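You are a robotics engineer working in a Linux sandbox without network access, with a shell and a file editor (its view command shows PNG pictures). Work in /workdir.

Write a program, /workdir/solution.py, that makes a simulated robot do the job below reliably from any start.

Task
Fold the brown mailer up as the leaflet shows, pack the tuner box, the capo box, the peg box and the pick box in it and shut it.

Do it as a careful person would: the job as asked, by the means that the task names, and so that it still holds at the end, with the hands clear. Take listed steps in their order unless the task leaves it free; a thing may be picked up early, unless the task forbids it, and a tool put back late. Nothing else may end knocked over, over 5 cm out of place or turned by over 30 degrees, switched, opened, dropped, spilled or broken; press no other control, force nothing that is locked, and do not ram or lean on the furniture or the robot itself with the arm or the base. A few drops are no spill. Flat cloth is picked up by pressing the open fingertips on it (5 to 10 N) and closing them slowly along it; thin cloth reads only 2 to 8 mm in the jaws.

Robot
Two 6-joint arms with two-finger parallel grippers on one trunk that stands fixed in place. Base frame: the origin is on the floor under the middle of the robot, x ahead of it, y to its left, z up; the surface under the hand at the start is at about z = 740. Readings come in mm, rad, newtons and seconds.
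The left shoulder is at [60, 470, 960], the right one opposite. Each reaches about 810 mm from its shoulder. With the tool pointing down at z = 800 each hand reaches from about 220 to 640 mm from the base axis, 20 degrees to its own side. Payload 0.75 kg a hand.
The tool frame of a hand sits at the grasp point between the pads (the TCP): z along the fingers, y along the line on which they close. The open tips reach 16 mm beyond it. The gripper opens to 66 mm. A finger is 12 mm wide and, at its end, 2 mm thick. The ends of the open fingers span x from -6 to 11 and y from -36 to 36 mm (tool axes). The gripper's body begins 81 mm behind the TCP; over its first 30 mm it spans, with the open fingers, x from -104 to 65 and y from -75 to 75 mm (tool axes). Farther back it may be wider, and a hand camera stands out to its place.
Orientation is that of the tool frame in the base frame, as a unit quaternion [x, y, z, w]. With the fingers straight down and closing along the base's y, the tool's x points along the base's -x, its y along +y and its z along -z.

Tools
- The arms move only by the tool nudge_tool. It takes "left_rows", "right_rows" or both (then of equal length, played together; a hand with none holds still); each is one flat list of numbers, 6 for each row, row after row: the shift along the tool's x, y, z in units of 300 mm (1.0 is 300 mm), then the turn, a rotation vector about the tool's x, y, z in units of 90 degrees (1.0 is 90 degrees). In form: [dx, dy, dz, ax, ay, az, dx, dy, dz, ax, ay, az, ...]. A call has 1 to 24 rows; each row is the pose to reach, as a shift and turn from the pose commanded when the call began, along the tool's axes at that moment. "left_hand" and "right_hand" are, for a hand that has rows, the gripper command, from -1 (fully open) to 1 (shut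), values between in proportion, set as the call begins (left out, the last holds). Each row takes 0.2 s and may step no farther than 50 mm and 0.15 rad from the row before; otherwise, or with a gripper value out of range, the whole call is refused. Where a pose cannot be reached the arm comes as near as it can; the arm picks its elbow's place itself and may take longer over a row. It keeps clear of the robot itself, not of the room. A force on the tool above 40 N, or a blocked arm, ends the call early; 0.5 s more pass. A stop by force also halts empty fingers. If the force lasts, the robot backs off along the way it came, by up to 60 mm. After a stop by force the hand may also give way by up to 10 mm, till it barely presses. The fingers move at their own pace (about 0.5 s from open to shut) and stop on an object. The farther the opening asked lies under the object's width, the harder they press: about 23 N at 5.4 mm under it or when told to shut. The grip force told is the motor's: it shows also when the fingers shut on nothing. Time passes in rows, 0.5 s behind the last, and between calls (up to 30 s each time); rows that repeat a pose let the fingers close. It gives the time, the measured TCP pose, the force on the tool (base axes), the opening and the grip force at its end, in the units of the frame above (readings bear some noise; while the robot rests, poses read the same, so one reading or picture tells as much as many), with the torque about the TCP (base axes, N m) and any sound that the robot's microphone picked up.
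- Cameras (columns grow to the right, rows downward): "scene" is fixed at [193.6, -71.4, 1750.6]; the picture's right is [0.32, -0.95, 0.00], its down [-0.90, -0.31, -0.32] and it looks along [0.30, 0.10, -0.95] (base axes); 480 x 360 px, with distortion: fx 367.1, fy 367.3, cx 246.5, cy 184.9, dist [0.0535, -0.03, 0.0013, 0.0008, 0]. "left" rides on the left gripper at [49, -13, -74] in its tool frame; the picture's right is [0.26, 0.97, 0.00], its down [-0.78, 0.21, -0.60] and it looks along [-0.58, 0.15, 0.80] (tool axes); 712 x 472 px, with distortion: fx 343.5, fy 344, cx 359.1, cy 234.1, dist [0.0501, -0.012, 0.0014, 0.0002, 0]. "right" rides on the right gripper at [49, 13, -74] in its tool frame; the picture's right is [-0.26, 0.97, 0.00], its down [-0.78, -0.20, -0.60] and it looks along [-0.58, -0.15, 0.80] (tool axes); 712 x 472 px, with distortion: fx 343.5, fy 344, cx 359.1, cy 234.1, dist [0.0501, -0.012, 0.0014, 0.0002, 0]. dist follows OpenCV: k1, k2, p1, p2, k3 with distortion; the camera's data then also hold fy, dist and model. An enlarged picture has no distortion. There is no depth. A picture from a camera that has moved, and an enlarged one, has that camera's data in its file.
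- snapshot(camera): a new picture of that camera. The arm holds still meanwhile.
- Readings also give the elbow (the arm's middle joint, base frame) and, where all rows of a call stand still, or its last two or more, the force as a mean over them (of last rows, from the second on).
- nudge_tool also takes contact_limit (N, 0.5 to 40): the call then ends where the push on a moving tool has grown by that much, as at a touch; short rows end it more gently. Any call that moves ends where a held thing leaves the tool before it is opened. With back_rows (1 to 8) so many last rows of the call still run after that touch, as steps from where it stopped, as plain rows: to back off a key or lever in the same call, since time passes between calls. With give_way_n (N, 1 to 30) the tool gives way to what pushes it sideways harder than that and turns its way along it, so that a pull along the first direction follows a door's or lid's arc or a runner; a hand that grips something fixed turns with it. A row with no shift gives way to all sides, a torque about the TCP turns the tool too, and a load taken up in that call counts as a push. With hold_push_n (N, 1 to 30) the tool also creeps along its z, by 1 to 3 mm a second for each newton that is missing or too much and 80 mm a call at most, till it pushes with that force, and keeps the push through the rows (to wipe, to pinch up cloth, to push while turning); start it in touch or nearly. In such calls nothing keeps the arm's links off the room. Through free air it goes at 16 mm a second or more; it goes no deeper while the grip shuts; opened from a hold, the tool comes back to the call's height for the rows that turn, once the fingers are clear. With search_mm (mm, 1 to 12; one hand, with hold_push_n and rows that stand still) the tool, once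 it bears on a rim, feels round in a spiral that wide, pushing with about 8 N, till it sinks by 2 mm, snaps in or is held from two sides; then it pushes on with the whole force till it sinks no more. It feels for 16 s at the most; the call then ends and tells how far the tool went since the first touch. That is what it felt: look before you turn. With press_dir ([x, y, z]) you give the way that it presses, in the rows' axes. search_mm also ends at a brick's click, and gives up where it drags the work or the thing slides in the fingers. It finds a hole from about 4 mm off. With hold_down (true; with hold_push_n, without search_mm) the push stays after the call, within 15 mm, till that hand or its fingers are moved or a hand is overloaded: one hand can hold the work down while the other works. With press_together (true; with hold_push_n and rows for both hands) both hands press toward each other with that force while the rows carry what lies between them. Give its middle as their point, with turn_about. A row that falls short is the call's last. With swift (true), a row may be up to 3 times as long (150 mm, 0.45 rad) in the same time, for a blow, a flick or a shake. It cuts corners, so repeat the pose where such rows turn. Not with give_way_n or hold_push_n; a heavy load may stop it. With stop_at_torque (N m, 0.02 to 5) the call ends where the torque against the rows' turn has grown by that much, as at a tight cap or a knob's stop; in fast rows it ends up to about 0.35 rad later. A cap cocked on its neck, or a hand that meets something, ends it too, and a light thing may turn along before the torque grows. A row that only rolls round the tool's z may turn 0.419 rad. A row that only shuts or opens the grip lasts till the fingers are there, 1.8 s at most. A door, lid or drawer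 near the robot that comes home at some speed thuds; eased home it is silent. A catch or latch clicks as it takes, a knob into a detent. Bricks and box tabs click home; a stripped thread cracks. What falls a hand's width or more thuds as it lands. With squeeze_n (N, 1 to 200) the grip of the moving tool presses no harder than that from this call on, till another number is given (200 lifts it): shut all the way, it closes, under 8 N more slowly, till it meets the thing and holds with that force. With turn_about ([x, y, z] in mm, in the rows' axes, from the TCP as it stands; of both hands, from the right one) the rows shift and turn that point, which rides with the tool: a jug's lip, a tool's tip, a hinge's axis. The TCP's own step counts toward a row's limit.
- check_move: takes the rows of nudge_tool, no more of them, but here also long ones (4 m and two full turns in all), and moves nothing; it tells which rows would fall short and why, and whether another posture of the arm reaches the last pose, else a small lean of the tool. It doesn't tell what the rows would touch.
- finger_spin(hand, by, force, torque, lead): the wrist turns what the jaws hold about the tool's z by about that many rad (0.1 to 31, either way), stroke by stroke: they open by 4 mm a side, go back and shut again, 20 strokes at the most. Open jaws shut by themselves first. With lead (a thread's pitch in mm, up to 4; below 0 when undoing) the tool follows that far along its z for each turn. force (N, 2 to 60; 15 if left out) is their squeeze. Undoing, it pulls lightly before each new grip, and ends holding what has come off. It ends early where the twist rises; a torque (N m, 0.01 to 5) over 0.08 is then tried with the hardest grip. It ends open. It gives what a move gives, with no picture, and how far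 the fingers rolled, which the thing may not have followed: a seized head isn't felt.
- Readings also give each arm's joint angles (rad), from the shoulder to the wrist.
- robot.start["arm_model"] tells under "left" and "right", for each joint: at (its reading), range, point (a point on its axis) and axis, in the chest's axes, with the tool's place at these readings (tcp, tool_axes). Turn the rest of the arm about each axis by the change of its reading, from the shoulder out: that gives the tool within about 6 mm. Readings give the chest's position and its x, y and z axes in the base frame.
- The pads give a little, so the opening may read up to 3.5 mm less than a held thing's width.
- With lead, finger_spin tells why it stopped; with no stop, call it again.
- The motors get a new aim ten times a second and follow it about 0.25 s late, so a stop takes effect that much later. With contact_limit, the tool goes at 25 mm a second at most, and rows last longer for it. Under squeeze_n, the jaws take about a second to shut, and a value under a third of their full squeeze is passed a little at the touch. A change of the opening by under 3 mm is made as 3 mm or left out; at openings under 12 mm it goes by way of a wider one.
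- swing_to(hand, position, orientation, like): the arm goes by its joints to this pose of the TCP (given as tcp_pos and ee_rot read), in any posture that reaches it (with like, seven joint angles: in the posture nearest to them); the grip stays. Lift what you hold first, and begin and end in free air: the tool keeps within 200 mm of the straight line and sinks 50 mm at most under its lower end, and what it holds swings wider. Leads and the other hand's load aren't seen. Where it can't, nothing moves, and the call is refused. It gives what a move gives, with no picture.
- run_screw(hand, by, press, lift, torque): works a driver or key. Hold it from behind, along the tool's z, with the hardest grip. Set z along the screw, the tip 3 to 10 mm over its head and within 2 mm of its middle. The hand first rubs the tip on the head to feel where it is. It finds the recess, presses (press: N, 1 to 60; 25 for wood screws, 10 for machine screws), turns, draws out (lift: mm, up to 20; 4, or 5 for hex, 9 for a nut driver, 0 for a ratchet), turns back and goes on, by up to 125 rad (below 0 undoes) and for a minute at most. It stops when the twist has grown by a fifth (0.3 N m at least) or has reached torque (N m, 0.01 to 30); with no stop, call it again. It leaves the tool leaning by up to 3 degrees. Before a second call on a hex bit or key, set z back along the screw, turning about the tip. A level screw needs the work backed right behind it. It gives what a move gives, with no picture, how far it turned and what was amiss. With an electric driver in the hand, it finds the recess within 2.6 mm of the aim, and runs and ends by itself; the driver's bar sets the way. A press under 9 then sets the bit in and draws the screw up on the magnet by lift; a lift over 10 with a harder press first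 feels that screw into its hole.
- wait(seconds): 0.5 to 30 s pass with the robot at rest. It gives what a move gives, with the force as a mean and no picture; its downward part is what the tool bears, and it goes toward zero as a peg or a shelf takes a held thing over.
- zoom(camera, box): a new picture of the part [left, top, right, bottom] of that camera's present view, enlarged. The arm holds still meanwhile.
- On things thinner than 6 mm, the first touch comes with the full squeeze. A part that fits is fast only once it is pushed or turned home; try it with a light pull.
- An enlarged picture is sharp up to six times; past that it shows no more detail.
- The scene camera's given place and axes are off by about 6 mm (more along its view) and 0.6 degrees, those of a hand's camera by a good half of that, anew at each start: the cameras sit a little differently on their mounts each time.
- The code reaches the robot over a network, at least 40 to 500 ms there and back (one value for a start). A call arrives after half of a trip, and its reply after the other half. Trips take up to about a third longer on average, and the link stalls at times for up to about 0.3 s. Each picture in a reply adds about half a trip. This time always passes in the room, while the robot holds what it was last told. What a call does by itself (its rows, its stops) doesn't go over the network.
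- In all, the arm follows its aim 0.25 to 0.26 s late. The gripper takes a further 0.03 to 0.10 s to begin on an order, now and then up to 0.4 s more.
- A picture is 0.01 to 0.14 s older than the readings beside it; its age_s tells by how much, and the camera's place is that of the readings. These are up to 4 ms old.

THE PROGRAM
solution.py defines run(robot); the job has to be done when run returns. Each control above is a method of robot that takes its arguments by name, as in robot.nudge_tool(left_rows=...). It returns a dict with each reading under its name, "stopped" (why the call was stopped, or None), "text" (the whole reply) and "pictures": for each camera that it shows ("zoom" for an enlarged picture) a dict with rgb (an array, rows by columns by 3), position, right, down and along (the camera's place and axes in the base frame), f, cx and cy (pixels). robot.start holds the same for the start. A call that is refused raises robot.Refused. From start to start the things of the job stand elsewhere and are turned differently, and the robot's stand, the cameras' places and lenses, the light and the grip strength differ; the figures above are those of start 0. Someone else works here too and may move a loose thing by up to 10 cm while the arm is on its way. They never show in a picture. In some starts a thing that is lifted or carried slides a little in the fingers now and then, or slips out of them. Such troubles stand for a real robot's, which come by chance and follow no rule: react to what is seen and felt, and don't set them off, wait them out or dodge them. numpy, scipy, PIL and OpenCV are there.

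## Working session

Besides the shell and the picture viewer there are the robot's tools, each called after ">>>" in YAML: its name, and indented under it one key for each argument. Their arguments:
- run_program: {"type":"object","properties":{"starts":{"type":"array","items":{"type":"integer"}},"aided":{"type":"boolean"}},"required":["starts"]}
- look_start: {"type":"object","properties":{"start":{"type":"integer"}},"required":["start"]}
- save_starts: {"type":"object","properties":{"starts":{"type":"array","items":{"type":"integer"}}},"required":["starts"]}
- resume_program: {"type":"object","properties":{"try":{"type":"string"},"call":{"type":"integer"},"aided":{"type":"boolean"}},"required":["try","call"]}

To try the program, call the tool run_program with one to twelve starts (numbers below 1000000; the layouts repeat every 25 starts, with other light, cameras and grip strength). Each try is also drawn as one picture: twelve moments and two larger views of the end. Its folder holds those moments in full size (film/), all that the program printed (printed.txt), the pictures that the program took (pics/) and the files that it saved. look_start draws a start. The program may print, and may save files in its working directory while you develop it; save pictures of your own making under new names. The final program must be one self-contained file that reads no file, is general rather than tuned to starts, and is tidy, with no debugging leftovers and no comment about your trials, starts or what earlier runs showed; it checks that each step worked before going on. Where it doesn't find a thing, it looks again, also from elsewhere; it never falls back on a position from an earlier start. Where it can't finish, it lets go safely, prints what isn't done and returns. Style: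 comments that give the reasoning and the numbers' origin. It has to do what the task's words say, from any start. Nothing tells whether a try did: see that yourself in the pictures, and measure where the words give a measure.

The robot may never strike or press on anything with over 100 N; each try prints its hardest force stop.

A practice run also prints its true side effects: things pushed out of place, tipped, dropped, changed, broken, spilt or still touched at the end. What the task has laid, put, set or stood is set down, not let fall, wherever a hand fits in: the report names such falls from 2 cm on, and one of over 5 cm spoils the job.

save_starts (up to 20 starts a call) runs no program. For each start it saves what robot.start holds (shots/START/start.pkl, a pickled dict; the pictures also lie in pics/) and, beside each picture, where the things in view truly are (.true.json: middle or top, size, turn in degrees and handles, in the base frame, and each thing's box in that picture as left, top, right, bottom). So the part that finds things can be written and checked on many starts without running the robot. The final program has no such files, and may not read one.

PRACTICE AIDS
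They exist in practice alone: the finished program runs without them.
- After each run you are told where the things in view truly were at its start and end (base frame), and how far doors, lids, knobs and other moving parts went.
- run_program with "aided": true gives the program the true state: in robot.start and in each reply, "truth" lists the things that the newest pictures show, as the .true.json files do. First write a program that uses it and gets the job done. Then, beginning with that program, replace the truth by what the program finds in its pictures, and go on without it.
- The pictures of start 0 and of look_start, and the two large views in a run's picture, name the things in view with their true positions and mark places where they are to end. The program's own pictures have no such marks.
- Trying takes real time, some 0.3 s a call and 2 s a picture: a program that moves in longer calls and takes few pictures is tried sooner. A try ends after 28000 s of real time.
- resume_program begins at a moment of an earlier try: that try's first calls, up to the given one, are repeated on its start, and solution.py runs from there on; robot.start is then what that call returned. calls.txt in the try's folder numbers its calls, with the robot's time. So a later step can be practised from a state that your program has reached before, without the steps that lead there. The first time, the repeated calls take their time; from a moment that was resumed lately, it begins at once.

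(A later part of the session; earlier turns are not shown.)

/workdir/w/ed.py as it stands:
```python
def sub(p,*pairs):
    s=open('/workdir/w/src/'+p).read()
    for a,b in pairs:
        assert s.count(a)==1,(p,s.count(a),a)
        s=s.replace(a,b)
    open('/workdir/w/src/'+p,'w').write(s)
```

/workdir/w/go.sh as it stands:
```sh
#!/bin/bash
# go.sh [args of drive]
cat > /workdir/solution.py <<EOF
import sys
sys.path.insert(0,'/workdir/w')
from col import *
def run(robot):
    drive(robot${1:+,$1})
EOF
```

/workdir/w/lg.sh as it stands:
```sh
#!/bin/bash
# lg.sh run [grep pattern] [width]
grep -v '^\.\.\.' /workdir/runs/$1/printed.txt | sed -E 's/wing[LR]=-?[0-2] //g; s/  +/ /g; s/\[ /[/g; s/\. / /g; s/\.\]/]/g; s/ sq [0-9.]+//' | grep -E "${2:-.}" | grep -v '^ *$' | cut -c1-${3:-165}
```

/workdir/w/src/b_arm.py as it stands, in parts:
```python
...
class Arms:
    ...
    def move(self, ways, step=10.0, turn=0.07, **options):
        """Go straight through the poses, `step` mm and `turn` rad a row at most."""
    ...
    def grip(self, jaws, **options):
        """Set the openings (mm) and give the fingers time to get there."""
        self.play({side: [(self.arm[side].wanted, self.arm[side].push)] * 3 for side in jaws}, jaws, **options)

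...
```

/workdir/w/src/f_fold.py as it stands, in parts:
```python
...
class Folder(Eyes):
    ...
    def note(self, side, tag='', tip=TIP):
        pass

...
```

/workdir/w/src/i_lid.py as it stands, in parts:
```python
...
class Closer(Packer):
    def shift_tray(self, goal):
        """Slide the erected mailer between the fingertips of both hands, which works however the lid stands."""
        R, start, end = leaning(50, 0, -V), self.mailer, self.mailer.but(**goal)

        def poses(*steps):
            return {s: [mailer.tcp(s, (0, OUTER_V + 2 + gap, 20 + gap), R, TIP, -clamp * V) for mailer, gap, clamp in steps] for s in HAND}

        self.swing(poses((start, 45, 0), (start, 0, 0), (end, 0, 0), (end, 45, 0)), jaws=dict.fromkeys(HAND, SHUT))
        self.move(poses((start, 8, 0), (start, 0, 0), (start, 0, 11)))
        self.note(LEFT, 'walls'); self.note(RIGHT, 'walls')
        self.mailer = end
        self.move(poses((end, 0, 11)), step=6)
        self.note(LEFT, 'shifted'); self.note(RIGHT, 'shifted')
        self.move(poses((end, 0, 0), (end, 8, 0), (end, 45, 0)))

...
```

```bash
cd /workdir/w; python - <<'E'
from ed import sub
sub('i_lid.py',("(start, 0, 11)))","(start, 0, 9)))"),
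("self.move(poses((end, 0, 11)), step=6)","self.move(poses((end, 0, 9)), step=6)"))
E
cat src/g_sides.py; cp -r src bak/091
```

```text
from f_fold import *
# --------------------------------------------------------------------------
# The ears and the rolled side walls.
# --------------------------------------------------------------------------
PIN = np.array([-11.0, 31.0, 0.0])     # on the floor, where a hand clears the lid and the other hand
ALONG = -3.0                           # u at which a side wall is worked: between its two tabs


def side_folds(outer, rolled, tag='L'):
    """The three folds of a side. The two creases of its narrow top share the angle `rolled`; the inner one gives first."""
    inner = np.interp(rolled, (0, 22, 45, 62, 132, 180), (0, 18, 30, 34, 40, 90))
    return {'outer' + tag: outer, 'top' + tag: rolled - inner, 'inner' + tag: inner}


def on_inner_wall(outer, rolled, r, depth=-CARD / 2):
    """A point on the outside of the left inner wall, r from its crease, and the way a finger pushes there."""
    flat, folds = np.array([ALONG, INNER_V + r, depth]), side_folds(outer, rolled)
    at = spot('innerL', flat, **folds)
    return at, spot('innerL', flat + UP, **folds) - at


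class Sides(Folder):

    def pin(self, side):
        """Hold the mailer down on its floor, from above and clear of all walls."""
        R = leaning(15, 5, -V)
        way = [self.at(side, PIN + by, R, push=-f * UP)
               for by, f in (([-6, 30, 130], 0), (15 * UP, 0), (CARD * UP, 0), (CARD * UP, 9))]
        self.swing({side: way}, jaws={side: SHUT})
        self.move({side: way[1:]}, step=14)

    def unpin(self, side):
        now, out = self.arm[side].aim(), self.mailer.axes() @ [-6, 30 * side, 130]
        self.move({side: [moved(now, by) for by in (0, 12 * UP, out)]}, step=20)

    def ear_way(self, side, wall):
        """The way in to an ear, its sweep to 146 degrees with the shut fingertips, and the way out."""
        # For some ear angles, the hand's leans at which it clears the table, the deck and the lid.
        ear = wall + 'earL'
        if wall == 'front':
            u, jaws, leans = -WALL_U - 13, U, ((0, 42, 22), (70, 47, 5), (150, 47, 2))
        else:
            u, jaws, leans = WALL_U + 14, -V, ((0, 50, -25), (45, 52, 0), (110, 42, 33), (150, 36, 38))
        angles, outs, backs = np.array(leans).T

        def pose(angle, gap=3, push=0):
            flat = np.array([u, EAR_V + 41, -CARD / 2 - gap])
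            folds = {wall: self.mailer[wall], ear: angle}
            at = spot(ear, flat, **folds)
            R = leaning(np.interp(angle, angles, outs), np.interp(angle, angles, backs), jaws)
            return self.at(side, at, R, push=push * (spot(ear, flat + UP, **folds) - at))

        back = [pose(a) for a in (130, 110, 90, 72)]
        return ([withdrawn(pose(-22, 12), 70), pose(-22, 12)], [pose(a, push=1.2) for a in np.linspace(0, 146, 9)],
                back + [withdrawn(back[-1], 70)])

    def fold_ears(self, side):
        """Fold in both ears of a side while the other hand pins the floor."""
        ways = {wall: self.ear_way(side, wall) for wall in ('front', 'back')}
        self.swing({side: [pose for way in ways.values() for part in way for pose in part]}, jaws={side: SHUT})
        for wall, (way_in, sweep, way_out) in ways.items():
            self.move({side: way_in}, step=16, turn=0.1)
            self.note(side, 'at ear')
            self.move({side: sweep}, step=8)
            self.note(side, 'ear')
            self.robot.wait(seconds=6)
            self.mailer[wall + 'ear' + TAG[side]] = 84
            self.mailer[wall] = 80
            self.move({side: way_out}, step=14)

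    def stand_walls(self, side):
        """Folding the ears has pushed the end walls outward: push them upright again."""
        ways = {}
        for wall, sign, R, v, r, flank in (('back', 1, leaning(45, -25, -V), 108, 108, 3), ('front', -1, leaning(47, -3, U), 76, 47, 8)):
            flat = np.array([sign * (WALL_U + r), v, 0])
            far, near = (self.at(side, spot(wall, flat - gap * UP, **{wall: angle}), R, push=-f * sign * U)
                         for angle, gap, f in ((66, 28 + 3 * sign, 0), (93, flank, 2.25 + 0.75 * sign)))
            ways[wall] = [withdrawn(far, 105 + 25 * sign), far, near, far, withdrawn(far, 80)]
        self.swing({side: ways['back'] + ways['front']}, jaws={side: SHUT})
        for wall, way in ways.items():
            self.move({side: way[:2]}, step=16, turn=0.1)
            self.note(side, 'behind wall')
            self.mailer[wall] = 90
            self.move({side: way[2:3]}, step=6)
            self.note(side, 'stood')
            self.mailer[wall] = 86
            self.move({side: way[3:]}, step=16)

    def crease_inner_wall(self, side, times=2):
        """Pinch the flat inner wall between its crease and its edge and tilt it, so that it stays ajar."""
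        r = EDGE_V - INNER_V

        def pose(tilt, width, push=PRESS, z=0):
            return self.pinch_pose(side, pinned + z * UP, V, tilt, width, push, -1, 9)

        pinned, wide = self.take_edge(side, (ALONG, INNER_V), V, r, -1, 9, 28), r + 6
        for _ in range(times):
            self.grip({side: r - 12}, squeeze_n=8.5)
            self.note(side, 'pinched')
            width = self.arm[side].width
            self.move({side: [pose(t, width, PRESS - 3 * V) for t in (8, 18, 28)]}, turn=0.05)
            self.note(side, 'up')
            if self.arm[side].width < r - 9:
                raise Trouble('the inner wall slipped from the fingers')
            self.move({side: [pose(t, wide) for t in (12, LEVEL)]}, jaws={side: wide})
            self.note(side, 'level')
        off = [pose(LEVEL, wide + 4, NO_PUSH, z) for z in (0, 50)]
        self.move({side: off + [moved(off[1], self.mailer.axes() @ [0, 50 * side, 60])]}, step=20, jaws={side: OPEN})
        self.mailer.update(side_folds(0, 10, TAG[side]))

    def raise_side(self, side):
        """Get a finger under the inner wall, grip its edge and raise the whole side by it."""
        width, lean = 26, 47
        lower, R = finger(width + 2, 1), leaning(lean, 0, V)
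        plant = [self.at(side, (ALONG, EDGE_V + v, z), R, lower, -f * UP) for v, z, f in ((20, 60, 0), (7, 9, 0), (7, 1.5, 0), (7, 1.5, 2))]

        def held(outer, rolled, push=NO_PUSH, short=0):
            return self.at(side, on_inner_wall(outer, rolled, 45 + short, 0)[0], leaning(min(90 - outer - rolled, lean), 0, V), push=push)

        folds = ((20, 26), (38, 26), (55, 26), (66, 26))
        self.swing({side: plant + [held(*f) for f in folds]}, jaws={side: width})
        self.move({side: plant[1:]})
        self.note(side, 'planted', lower)
        # The planted fingertip stays on the table, and the other hand drags the ajar edge onto it.
        over, pinned = self.mailer.axes() @ V * side, self.arm[-side].aim()
        self.move({-side: [moved(pinned, by * over, pinned.push + f * over) for by, f in ((0, 5), (16, 5), (15, 0))]}, step=4)
        self.note(-side, 'dragged')
        self.mailer['x'] += 16 * over[0]
        self.mailer['y'] += 16 * over[1]
        self.mailer.update(side_folds(6, 18, TAG[side]))
        self.move({side: [moved(plant[-1], 3 * UP, 2 * UP - over), self.at(side, on_inner_wall(6, 18, 43)[0], R, lower, UP - V)]}, step=6)
        self.note(side, 'under', lower)
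        self.mailer.update(side_folds(8, 28, TAG[side]))
        self.grip({side: SHUT}, squeeze_n=200)
        self.note(side, 'gripped')
        if self.arm[side].width < 1:
            raise Trouble('the fingers did not get under the inner wall')
        for f in folds:
            self.mailer.update(side_folds(*f, TAG[side]))
            self.move({side: [held(*f, 2 * on_inner_wall(*f, 45)[1])]}, step=8)
            self.note(side, 'raised')
        self.robot.wait(seconds=3)
        self.mailer.update(side_folds(35, 15, TAG[side]))
        self.move({side: [held(50, 20), held(38, 16)]})
        self.grip({side: 30})
        self.move({side: [held(38, 16, short=50)]}, step=15)
        self.note(side, 'let go')

    def roll_side(self, side):
        """Push the half raised side upright and its inner wall over and down, with one fingertip.

        From upright on, the other finger backs the outer wall, and the closing jaws do the rest."""
        def stage(outer, rolled, r, lean, gap, push=2.5):
            """The inner fingertip on the inner wall, the outer one `gap` off the outer wall."""
            at, normal = on_inner_wall(outer, rolled, r)
            width = min((OUTER_V + CARD / 2 + gap - at[1]) / cos(lean) - 2, 58)
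            return self.at(side, at, leaning(lean, 9, -V), finger(width + 2, 1), push * normal), width

        sweep = [(outer, rolled, r, min(8 + outer / 5, 25), 99)
                 for outer, rolled, r in ((40, 22, 42), (57, 26, 41), (74, 28, 40), (87, 32, 39), (90, 46, 40), (90, 62, 41.5), (90, 80, 43))]
        behind = self.at(side, (ALONG, 210, 45), leaning(13, 9, -V), finger(60, 1))
        self.swing({side: [withdrawn(behind, 70), behind] + [stage(*s)[0] for s in sweep] + [self.at(side, (ALONG, 90, 12), leaning(-4, 9, -V))]}, jaws={side: 58})
        self.move({side: [behind]}, step=14)
        self.note(side, 'behind', finger(60, 1))
        for s in sweep:
            self.mailer.update(side_folds(*s[:2], TAG[side]))
            self.move({side: [stage(*s)[0]]}, step=8)
            self.note(side, 'roll', finger(60, 1))
        for s in ((90, 96, 44.5, 25, 1), (90, 113, 46, 21, 0), (90, 132, 47, 16, 0), None, (90, 150, 46, 7, 0)):
            if s is None:                       # the inner wall now needs the other hand's place
                self.unpin(-side)
                self.park(-side)
                continue
            pose, width = stage(*s)
            self.mailer.update(side_folds(*s[:2], TAG[side]))
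            self.move({side: [pose]}, step=5, jaws={side: width}, squeeze_n=200)
            self.note(side, 'pinch', finger(width + 2, 1))
            if self.arm[side].pose()[0][2] > pose.p[2] + 8:
                raise Trouble('the inner wall did not go down')
        self.seat_tabs(side)

    def seat_tabs(self, side):
        """Squeeze the double wall low down, so that its tabs ride over the floor, then press them into their slots."""
        def pose(width, z, lean=0, press=0):
            return self.at(side, (ALONG, OUTER_V - width / 2, z), leaning(lean, 9, -V), push=-press * UP)

        self.heard = []
        for width in (36, 25, 17):
            self.move({side: [pose(width, 9, 3)]}, step=4, jaws={side: width})
            self.note(side, 'low')
        self.mailer.update(side_folds(90, 180, TAG[side]))
        # Each of the two tabs clicks. A softer squeeze lets the inner wall slip past the outer one.
        for squeeze in (200, 12, 200, 12, 9):
            self.move({side: [pose(8.5, 10, 4)]}, step=4, jaws={side: SHUT}, squeeze_n=200)
            self.grip({side: SHUT})
            self.note(side, 'shut')
            self.move({side: [pose(8.5, 9, 4, 20), pose(8.5, 9, -4, 23), pose(8.5, 9, -4, 23)]}, turn=0.03, squeeze_n=squeeze)
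            self.note(side, 'pressed')
            self.move({side: [pose(8.5, 10, 0)]})
            middle = self.tip_at(side)[1]
            self.grip({side: 20})
            self.note(side, 'opened')
            if self.heard.count('click') >= 2:
                break
        else:
            raise Trouble('the tabs did not click home')
        # The tabs click a millimetre short of home; a press on the wall's top does the rest.
        top = [self.at(side, (ALONG, middle - 2.5, z), leaning(0, 9, -V), push=-f * UP) for z, f in ((76, 0), (62, 0), (59, 17))]
        self.move({side: top[:1]}, step=14)
        self.grip({side: SHUT})
        self.move({side: top[1:]}, step=5)
        self.note(side, 'top')
        self.move({side: [top[1], moved(top[0], 12 * UP)]})
        self.note(side, 'off')
```

```bash
cd /workdir/w; for r in 088_start30 088_start33 088_start28; do ./lg.sh $r 'pinched|up |level|Trouble' 130 | head -16; done; cat src/f_fold.py
```

```text
 99 pinched l tip [-74.2 61.6 0.7] lag [-0.5 -1.6 0.9] F [-3 1 19] w 58.6 @354,67,-9
101 up l tip [-62.1 61.4 24.6] lag [0.3 -1.4 2.9] F [-11 1 23] w 55.8 front=55 @355,66,-9
104 level l tip [-75.5 60.9 0.8] lag [-1.3 -0.9 0.8] F [6 -5 14] w 64.4 front=25 @358,66,-9
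106 pinched l tip [-72.8 63.7 1 ] lag [-4 -3.7 0.6] F [3 1 12] w 47.5 front=26 @354,67,-8
108 up l tip [-51.3 71.4 5.2] lag [-7.1 -11.4 17.8] F [-12 5 5] w 2.9 front=134 @349,75,-9
111 level l tip [-47.1 65.7 2.1] lag [-3.3 -5.7 0.6] F [1 2 9] w 11.4 front=75 @357,68,-9
113 pinched l tip [-47 65.6 2.3] lag [-3.4 -5.6 0.4] F [2 3 14] w 2.2 front=86 @356,69,-8
138 up r tip [97.6 -74.8 85.6] lag [-6.3 2.8 -3.7] F [2 -1 3] w 2.2 back=58 front=89 fER=-20 lid=8 @344,75,-10
139 up r tip [81.4 -74.5 92.6] lag [-4.6 2.5 -5.7] F [4 -2 5] w 2.2 back=69 front=89 fER=-20 lid=8 @344,74,-10
140 up r tip [68.9 -74.1 95.5] lag [-7.2 2.1 -6.2] F [3 -4 11] w 2.2 back=76 front=89 fER=-20 lid=10 @344,74,-10
141 up r tip [50.6 -73.6 96.9] lag [-4.3 1.6 -7.8] F [2 -5 14] w 2.2 back=87 front=89 fER=-20 lid=10 @344,74,-10
211 pinched l tip [-3.5 184.2 1 ] lag [0.5 -3.8 0.7] F [-2 7 17] w 52.1 back=76 bEL=85 bER=86 front=75 fEL=83 fER=87 @394,9,0
212 up l tip [-2.2 180.4 14.7] lag [-0.8 -5.6 1 ] F [-5 15 24] w 52.0 back=76 bEL=85 bER=86 front=75 fEL=83 fER=87 inL=28 @394,8,0
213 level l tip [-2.3 186.1 1.4] lag [-0.7 -4.1 0.2] F [6 -2 17] w 60.1 back=76 bEL=85 bER=86 front=75 fEL=83 fER=87 inL=8 @394,8,
214 pinched l tip [-3.2 184.4 1.4] lag [0.2 -2.4 0.2] F [3 -1 14] w 51.4 back=76 bEL=85 bER=86 front=75 fEL=83 fER=87 inL=6 topL=-
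215 up l tip [-2.8 180.1 14.8] lag [-0.2 -5.7 0.8] F [1 9 24] w 51.6 back=76 bEL=85 bER=86 front=75 fEL=83 fER=87 inL=33 @394,8,0
112 pinched l tip [-74.7 62.2 2.1] lag [0.5 -2.2 -0.5] F [-4 0 20] w 59.1 @361,67,-6
114 up l tip [-61.8 60.9 26.6] lag [-0.3 -0.9 1.1] F [-11 3 26] w 56.4 front=56 @361,67,-6
117 level l tip [-77.1 61.3 2.2] lag [-0.3 -1.3 -0.6] F [1 -2 18] w 64.9 front=25 @364,67,-6
119 pinched l tip [-72.7 64.1 2.4] lag [-4.7 -4.1 -0.8] F [2 1 16] w 48.8 front=24 @362,68,-6
121 up l tip [-50.9 66.8 11.3] lag [-8.2 -6.8 12.2] F [3 -6 8] w 17.2 front=118 @362,72,-6
124 level l tip [-54.2 64.9 2.8] lag [-3.6 -4.9 -0.4] F [0 3 17] w 26.0 front=65 @366,70,-6
126 pinched l tip [-51.3 65.1 3.6] lag [-6.5 -5.1 -1.1] F [5 -1 15] w 2.3 front=86 @360,71,-5
151 up r tip [95.8 -74.1 86.2] lag [-4.5 2.1 -4.3] F [9 3 2] w 2.1 back=57 front=89 fER=-23 lid=9 @348,74,-7
152 up r tip [80.7 -73.8 93.1] lag [-3.9 1.8 -6.2] F [6 1 5] w 2.3 back=66 front=89 fER=-23 lid=10 @348,74,-7
153 up r tip [66 -73.2 97 ] lag [-4.3 1.2 -7.7] F [3 -2 11] w 2.3 back=75 front=89 fER=-23 lid=12 @348,74,-7
154 up r tip [49.7 -72.3 98.1] lag [-3.4 0.3 -9.1] F [3 -4 16] w 2.3 back=84 front=89 fER=-23 lid=13 @348,74,-7
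224 pinched l tip [-3 182.6 2.6] lag [-0 -2.2 -0.9] F [-2 5 19] w 53.4 back=76 bEL=86 bER=87 front=76 fEL=79 fER=79 @408,4,-1
225 up l tip [-2.7 178.6 16 ] lag [-0.3 -3.4 0 ] F [-2 13 23] w 52.4 back=76 bEL=86 bER=87 front=76 fEL=79 fER=79 inL=28 topL=1 @4
226 level l tip [-3.3 185.8 2.6] lag [0.3 -3.9 -1 ] F [-1 1 18] w 60.5 back=76 bEL=86 bER=87 front=76 fEL=79 fER=79 inL=8 @408,4,-
227 pinched l tip [-3.3 186.2 2.6] lag [0.3 -4.3 -1 ] F [-2 2 21] w 59.3 back=76 bEL=86 bER=87 front=76 fEL=79 fER=79 inL=7 topL=-
228 up l tip [-3.3 178.9 15.9] lag [0.3 -1 1.4] F [-0 9 20] w 52.4 back=76 bEL=86 bER=87 front=76 fEL=79 fER=79 inL=29 @408,4,-1
105 pinched l tip [-75.8 62.2 1.4] lag [0.6 -2.2 0.2] F [-1 -1 17] w 58.5 @344,71,-10
107 up l tip [-62.3 61.9 25.6] lag [-1.1 -1.9 1.9] F [-6 1 25] w 56.0 front=56 @344,71,-10
110 level l tip [-77 61 1.3] lag [-1.6 -1 0.3] F [1 0 16] w 63.3 front=25 @347,71,-10
112 pinched l tip [-74.3 61.9 1.4] lag [-4.2 -1.9 0.2] F [3 1 16] w 48.4 front=24 @344,72,-9
114 up l tip [-58.9 62 22.3] lag [-1.5 -2 1.1] F [-12 4 26] w 45.9 front=81 @346,70,-10
117 level l tip [-72.4 62.2 1.5] lag [-1.1 -2.2 0.3] F [-1 2 14] w 54.3 front=39 @347,69,-10
119 pinched l tip [-64.8 63.9 2.7] lag [-8.7 -3.9 -0.9] F [3 2 14] w 2.5 front=83 @329,74,-9
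144 up r tip [96.2 -75 85.2] lag [-5 3 -3.3] F [7 0 2] w 2.2 back=59 front=88 fER=-17 lid=8 @340,69,-11
145 up r tip [82.5 -74.3 91.4] lag [-5.7 2.3 -4.5] F [6 0 5] w 2.2 back=67 front=88 fER=-17 lid=10 @340,69,-11
146 up r tip [66.3 -73.8 95.1] lag [-4.6 1.8 -5.8] F [4 -4 10] w 2.2 back=77 front=88 fER=-17 lid=10 @340,69,-11
147 up r tip [49.5 -73.3 96.1] lag [-3.2 1.3 -7.1] F [0 -8 18] w 2.2 back=87 front=88 fER=-17 lid=12 @340,69,-11
217 pinched l tip [-3.1 182.9 2.1] lag [0.1 -2 -0.4] F [1 4 16] w 54.9 back=75 bEL=85 bER=85 front=76 fEL=76 fER=83 @399,-2,-1
218 up l tip [-2.9 179.1 15.7] lag [-0.1 -2.7 0.6] F [0 8 23] w 53.8 back=75 bEL=85 bER=85 front=76 fEL=76 fER=83 inL=28 topL=1 @3
219 level l tip [-3.5 185.2 2 ] lag [0.5 -2.8 -0.3] F [2 -1 21] w 59.6 back=75 bEL=85 bER=85 front=76 fEL=76 fER=83 inL=8 @399,-2,
220 pinched l tip [-3.5 185.7 1.9] lag [0.5 -3.3 -0.3] F [-2 2 21] w 58.8 back=75 bEL=85 bER=85 front=76 fEL=76 fER=83 inL=8 @399,
221 up l tip [-3.5 179.4 15.3] lag [0.5 -1.3 1.9] F [2 5 22] w 52.9 back=75 bEL=85 bER=85 front=76 fEL=76 fER=83 inL=32 @399,-2,-1
from e_look import *
# --------------------------------------------------------------------------
# The front and back wall. Poses are given in the mailer's axes as for the
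# left hand. A crease folded to 42, 84, 105 or 146 degrees comes to rest at
# about 18, 43, 54 or 86, which sets how far each one is taken.
# --------------------------------------------------------------------------
U, V = np.array([1.0, 0, 0]), np.array([0, 1.0, 0])
OPEN, SHUT = 66.0, 0.0                 # jaw openings; card between the jaws reads 2 to 3
TIP = np.array([2.5, 0, 16])           # the shut fingertips, in the tool's axes
SLIDING = 0.5                          # friction of card on the table; the pads' on card is 0.9
LEVEL = -2.5                           # the jaws' tilt with one tip on the card, one on the table
PRESS = -13 * UP                       # keeps a fingertip in place against a pinch of 8.5 N
# Where the mailer has to lie: far enough out for the left hand to clear the deck at the
# front wall, near enough for the right hand to reach the flat lid.
FOR_FRONT = dict(x=342.0, y=72.0, yaw=-8.0)
FOR_BACK = dict(x=345.0, y=55.0, yaw=2.0)


def finger(width, which=1):
    """The inner edge of one fingertip, in the tool's axes."""
    return TIP + [0, which * width / 2, 0]


def leaning(out, back=0.0, jaws=V):
    """Fingers down, the wrist leaning `out` degrees to the hand's side and `back` toward the robot."""
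    return frame([sin(back) / cos(back), -sin(out) / cos(out), -1], jaws)


def spot(panel, flat, **angles):
    """Where a point of the flat blank gets to at these fold angles, in the mailer's axes."""
    R, t = Mailer(angles).placed()[panel]
    return R @ flat + t - TABLE * UP


class Folder(Eyes):

    def at(self, side, uvz, R, tip=TIP, push=NO_PUSH):
        """The pose that puts a tool point at uvz on the mailer as it now lies."""
        return self.mailer.tcp(side, uvz, R, tip, np.asarray(push, float))

    def slide(self, goal):
        """Drag the mailer with a fingertip each side; they grip it better than the table does."""
        R, press = leaning(30), 4.0
        self.swing({s: [self.at(s, (0, 122, 70), R)] for s in HAND}, jaws={s: SHUT for s in HAND})
        self.move({s: [self.at(s, (0, 122, z), R, push=-f * UP) for z, f in ((10, 0), (CARD, 0), (CARD, press))] for s in HAND})
        start, ways = self.mailer, {s: [] for s in HAND}
        for t in np.linspace(0, 1, 6):
            self.mailer = start.but(**{k: start[k] + t * (goal[k] - start[k]) for k in POSE})
            for s in HAND:
                ways[s].append(self.at(s, (0, 122, CARD), R, push=-press * UP))
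        for s, way in ways.items():
            steps = np.diff([pose.p for pose in way], axis=0)
            ways[s] = [Pose(p, R, push + SLIDING * press * step / (np.linalg.norm(step) + 0.1))
                       for (p, R, push), step in zip(way, [steps[0], *steps])]
        self.move(ways, step=8)
        R = leaning(30)
        self.move({s: [self.at(s, (0, 122, z), R) for z in (CARD, 10, 70)] for s in HAND})

    def shift(self, by):
        """The mailer has been dragged this far along its own axes."""
        x, y, _ = self.mailer.point(by)
        self.mailer = self.mailer.but(x=x, y=y)

    def note(self, side, tag='', tip=TIP):
        pass

    def hold(self, side, u, v, out=45, force=7):
        """Pin the mailer down with shut fingertips."""
        R = leaning(out)
        self.swing({side: [self.at(side, (u, v, 50), R)]}, jaws={side: SHUT})
        self.move({side: [self.at(side, (u, v, z), R, push=-f * UP) for z, f in ((10, 0), (CARD + 1, 0), (CARD + 1, force))]})

    def lift_off(self, side):
        """Take the press off first, so that the fingertips don't drag the mailer as they rise."""
        now = self.arm[side].aim()
        self.move({side: [moved(now, by * UP) for by in (0, 12, 50)]})

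    def tip_at(self, side, tip=TIP):
        """Where a tool point is, in the mailer's axes as for the left hand."""
        p, R = self.arm[side].pose()
        return self.mailer.local(p + R @ (tip * [1, side, 1])) * [1, side, 1]

    def tip_aimed(self, side):
        """Like tip_at, for where the fingertips were sent."""
        p, R, _ = self.arm[side].aim()
        return self.mailer.local(p + R @ TIP) * [1, side, 1]

    def pinch_pose(self, side, pinned, out, tilt, width, push=NO_PUSH, roll=1, back=0):
        """The inner fingertip at `pinned`, the outer one farther out and `tilt` degrees up."""
        jaws = out * cos(tilt) + UP * sin(tilt)
        R = frame((out * sin(tilt) - UP * cos(tilt)) * cos(back) + U * sin(back), roll * jaws)
        return self.at(side, pinned + jaws * (width + 2) / 2, R, push=push)

    def take_edge(self, side, crease, out, r, roll, back, most):
        """One fingertip pressed down just behind a flat panel's crease, the other against its cut edge.

        The panel reaches r from the crease in the direction `out`. `most` is the tilt that the hand
        has to be able to reach from there. Returns where the first fingertip is."""
        pinned, wide, snug = np.array([*crease, CARD]) - 5 * out, r + 9, r + 3

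        def pose(by, tilt, width, push=NO_PUSH):
            return self.pinch_pose(side, pinned + by, out, tilt, width, push, roll, back)

        way = [pose(z * UP, -4, wide, -f * UP) for z, f in ((80, 0), (10, 0), (1.5, 0), (1.5, 2.5))]
        self.swing({side: way + [pose(0, most, wide - 20)]}, jaws={side: wide})
        self.move({side: way[1:]})
        self.note(side, 'down')
        # Under a firm press the tips can't slide, so the edge is sought first, 4 mm beyond where it should be.
        felt = self.tip_at(side)[2] - self.tip_aimed(side)[2]
        self.move({side: [pose((1.5 + felt) * UP - by * out, -4, width, -UP - 0.4 * by * out) for by, width in ((0, wide), (4, snug), (4, snug))]},
                  step=3, jaws={side: snug}, squeeze_n=8.5)
        self.note(side, 'at edge')
        pinned += out * ((self.tip_at(side) - pinned) @ out - self.arm[side].width / 2 - 1)
        self.move({side: [pose(0, LEVEL, snug, PRESS - 2 * out)]})
        self.note(side, 'pressed')
        return pinned

    def raise_panel(self, side, crease, out, r, angle=0, roll=1, stages=5):
        """Work a panel up until it stands between the shut jaws of one hand. Returns whether it stayed in them.

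        The pinched panel is tilted about the pressed fingertip. It springs back only part of the way,
        so the next pinch is narrower, and from about 35 degrees closing the jaws stands it up.
        The squeeze stays far below what would buckle the card edge to edge."""
        arm, level, press = self.arm[side], LEVEL, PRESS

        def tilt(first, last, width, push, **options):
            steps = np.linspace(first, last, 2 + int(abs(last - first) / 8))[1:]
            self.move({side: [self.pinch_pose(side, pinned, out, t, width, push, roll) for t in steps]}, **options)

        pinned = self.take_edge(side, crease, out, r, roll, 0, 54)
        for _ in range(stages):
            self.grip({side: r - 12 if angle < 8 else SHUT}, squeeze_n=8.5 if angle < 28 else 14)
            self.grip({side: r - 12 if angle < 8 else SHUT})
            self.note(side, 'pinched')
            width = arm.width
            if width < 35:
                break
            if width > r - 6:
                pinned = pinned + out * ((self.tip_at(side) - pinned) @ out - width / 2 - 1)
            tilt(level, 54, width, press - 3 * out, turn=0.05)
            self.note(side, 'up')
            if arm.width < (r - 14 if angle < 8 else 1):
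                return False
            width = arm.width
            tilt(54, 25, width, 0.8 * press, turn=0.05)
            tilt(25, level, min(width + 8, OPEN), 0.8 * press, jaws={side: min(width + 8, OPEN)})
            self.move({side: [self.arm[side].aim()._replace(push=press)]})
            self.note(side, 'level')
            angle += 18
        else:
            return True
        pinned = pinned + out * ((self.tip_at(side) - pinned) @ out - CARD / 2 - 1)
        self.move({side: [self.pinch_pose(side, pinned, out, level, CARD, 0.5 * press, roll)]}, squeeze_n=200, step=4)
        self.note(side, 'shut')
        return True

    def fork_pose(self, side, crease, out, angle, r=10, push=NO_PUSH, roll=-1, mailer=None):
        """The jaws astride a panel that stands at this angle, their tips r from its crease."""
        radial = out * cos(angle) + UP * sin(angle)
        R = frame(-radial, roll * (out * sin(angle) - UP * cos(angle)))
        return (mailer or self.mailer).tcp(side, np.array([*crease, HINGE_Z]) + r * radial, R, TIP, np.array(push, float))

    def lid_grip(self, mailer, push=NO_PUSH, short=0, pitch=0, tip=TIP, at=(WALL_U + 88, 72)):
        """The right hand astride the side edge of the lid, near its crease, and `short` mm drawn back."""
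        R = frame(-(V * cos(26) + U * sin(26)) * cos(pitch) - UP * sin(pitch), UP)
        return mailer.riding(RIGHT, 'lid', at, R, tip + [0, 0, short], mailer.axes() @ push)

    def fold_front(self):
        """Make the front wall stand, and end with it in the left hand."""
        angle = self.mailer['front']
        if angle < 55:
            if not self.raise_panel(LEFT, (-WALL_U, 60), -U, 56.5, angle, roll=-1):
                raise Trouble('the front wall slipped from the fingers')
            self.shift((self.tip_at(LEFT)[0] + WALL_U) * U)
        else:
            fork = [self.fork_pose(LEFT, (-WALL_U, 60), -U, a, r) for a, r in ((angle, 110), (angle, 12), (90, 5))]
            self.swing({LEFT: fork}, jaws={LEFT: 50})
            self.move({LEFT: fork[1:]})
        self.mailer['front'] = 86
        self.overfold_front()

    def overfold_front(self, most=153):
        """The right hand pins the floor; the left one's outer finger presses the wall down toward it."""
        width, R = 34, frame(-UP, U)
        outer = finger(width + 2, -1)

        def pose(angle, push=0, r=42):
            flat = np.array([-WALL_U - r, 60, -CARD / 2])
            at = spot('front', flat, front=angle)
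            return self.at(LEFT, at, R, outer, push * (spot('front', flat + UP, front=angle) - at))

        self.hold(RIGHT, 22, 50, 35, 9)
        self.note(RIGHT, 'pinned')
        self.move({LEFT: [pose(86, 0, 6), pose(86)]}, jaws={LEFT: width})
        self.note(LEFT, 'outside', outer)
        self.mailer['front'] = most
        self.move({LEFT: [pose(a, f) for a, f in ((95, 1.5), (110, 2.5), (125, 3), (138, 4), (most, 6))]}, step=7)
        self.note(LEFT, 'over', outer)
        high = self.tip_at(LEFT, outer)[2] - self.tip_aimed(LEFT)[2]
        self.move({LEFT: [pose(most, np.clip(6 + high, 5, 10))]})      # harder if it fell short
        self.note(LEFT, 'over', outer)
        self.robot.wait(seconds=8)                                      # a crease sets while it is held
        self.mailer['front'] = 92
        self.move({LEFT: [pose(a) for a in (140, 122, 104, 84)]})
        self.note(LEFT, 'back', outer)
        self.move({LEFT: [self.fork_pose(LEFT, (-WALL_U, 60), -U, 90, r) for r in (40, 5)]})
        self.grip({LEFT: SHUT}, squeeze_n=200)
        self.note(LEFT, 'gripped')
        if not 1 < self.arm[LEFT].width < 6:
            raise Trouble('the fingers missed the front wall')
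        self.lift_off(RIGHT)

    def fold_back(self):
        """Make the back wall stand, by the lid that hangs on it.

        The lid leaves no edge to pinch against. So the left hand lifts the mailer by its front
        wall, the right one slips a finger under the lid and takes over, and the left fingertips
        then press the floor back down, which breaks the crease."""
        self.shift((self.tip_at(LEFT)[0] + WALL_U) * U)
        at = self.tip_at(LEFT)
        # Raising the front wall has shifted the mailer; the hand takes it back before it lifts.
        start = self.mailer = self.mailer.but(x=FOR_FRONT['x'] + 1, y=FOR_FRONT['y'])

        def fork(angle, lift=0, push=NO_PUSH, r=0):
            p, R, push = self.fork_pose(LEFT, at[:2], -U, angle, at[2] - HINGE_Z + r, push)
            return Pose(p + lift * UP, R, push)

        def scoop(v):
            return self.lid_grip(start, pitch=36, tip=finger(50, -1) - [0, 5, 0], at=(WALL_U + 88 + (v - 72) * 0.3, v))

        def carry(pitch, push=NO_PUSH, **state):
            self.mailer = start.but(**state)
            return self.lid_grip(self.mailer, push, pitch=pitch, tip=finger(50, -1) + [0, 1.5, 0], at=(WALL_U + 88, 68))

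        self.move({LEFT: [fork(90), fork(92, 60, UP)]}, step=6)
        self.note(LEFT, 'lifted')
        p, R, _ = scoop(145)
        self.swing({RIGHT: [(p + 70 * UP, R)] + [self.lid_grip(start.but(back=a)) for a in (30, 60, 90, 120)]}, jaws={RIGHT: 50})
        self.move({RIGHT: [scoop(145), scoop(100)]}, step=6)
        self.note(RIGHT, 'under', finger(50, -1))
        self.move({LEFT: [fork(86)], RIGHT: [carry(10, tipped=19)]}, step=5, turn=0.05)
        self.note(RIGHT, 'carried', finger(50, -1))
        self.grip({LEFT: 34})
        self.move({LEFT: [fork(88, r=80)]})
        R = leaning(8, 27, -V)
        self.swing({LEFT: [start.tcp(LEFT, (15, -10, z), R, TIP) for z in (110, 0)]}, jaws={LEFT: SHUT})
        self.move({LEFT: [start.tcp(LEFT, (15, -10, 30), R, TIP)]})
        self.note(LEFT, 'over')
        for tipped, back, force in ((12, 15, 5), (6, 30, 7), (0, 48, 9)):
            way = {RIGHT: [carry(6, 2 * UP, tipped=tipped, back=back)],
                   LEFT: [start.tcp(LEFT, (15, -10, CARD + 72 * sin(tipped)), R, TIP, -force * UP)]}
            self.move(way, step=4)
            self.note(LEFT, 'break'); self.note(RIGHT, 'break', finger(50, -1))
        self.mailer = start.but(back=56)
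        self.move({RIGHT: [self.lid_grip(self.mailer)]}, step=8, jaws={RIGHT: SHUT}, squeeze_n=200)
        self.note(RIGHT, 'gripped')
        if not 1 < self.arm[RIGHT].width < 6:
            raise Trouble('the fingers missed the lid')
        for a, f in ((66, 1), (76, 2), (86, 4), (96, 6)):
            self.mailer = start.but(back=a)
            self.move({RIGHT: [self.lid_grip(self.mailer, np.array([-2.5, 1, -f]))],
                       LEFT: [start.tcp(LEFT, (15, -10, CARD), R, TIP, np.array([1, -1, -9]))]}, step=6, turn=0.05)
            self.note(RIGHT, 'up')
        # Past upright the left hand is in the way; from there on, pushing down through the wall holds the floor.
        drag = np.array([-2, 0, -6])
        self.move({RIGHT: [self.lid_grip(self.mailer, drag)],
                   LEFT: [start.tcp(LEFT, at, R, TIP) for at in ((15, -10, CARD), (11, -10, 15), (-20, 20, 120))]})
        self.park(LEFT)
        self.note(RIGHT, 'alone')
        for back in (106, 116, 126, 136, 146):
            t = min(1, (back - 96) / 30)
            self.mailer = start.but(back=back, **{k: start[k] + t * (FOR_BACK[k] - start[k]) for k in POSE})
            self.move({RIGHT: [self.lid_grip(self.mailer, drag, pitch=(106 - back) / 5)]}, step=6, turn=0.05)
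            self.note(RIGHT, 'drag')
        self.robot.wait(seconds=8)
        self.note(RIGHT, 'held')
        self.move({RIGHT: [self.lid_grip(self.mailer.but(back=a), drag * (a - 85) / 50) for a in (130, 115, 100, 87)]})
        self.note(RIGHT, 'back')
        self.mailer['back'] = 86
        self.grip({RIGHT: 30})
        self.move({RIGHT: [self.lid_grip(self.mailer, short=75)]})
        self.note(RIGHT, 'off')
```

```bash
cd /workdir/w; python - <<'E'
from ed import sub
sub('g_sides.py',("""            self.grip({side: r - 12}, squeeze_n=8.5)
            self.note(side, 'pinched')""","""            for _ in range(2):                  # softly, the jaws may take two calls to get there
                self.grip({side: r - 12}, squeeze_n=8.5)
            self.note(side, 'pinched')"""))
E
./go.sh; cat /workdir/solution.py
```

```text
import sys
sys.path.insert(0,'/workdir/w')
from col import *
def run(robot):
    drive(robot)
```

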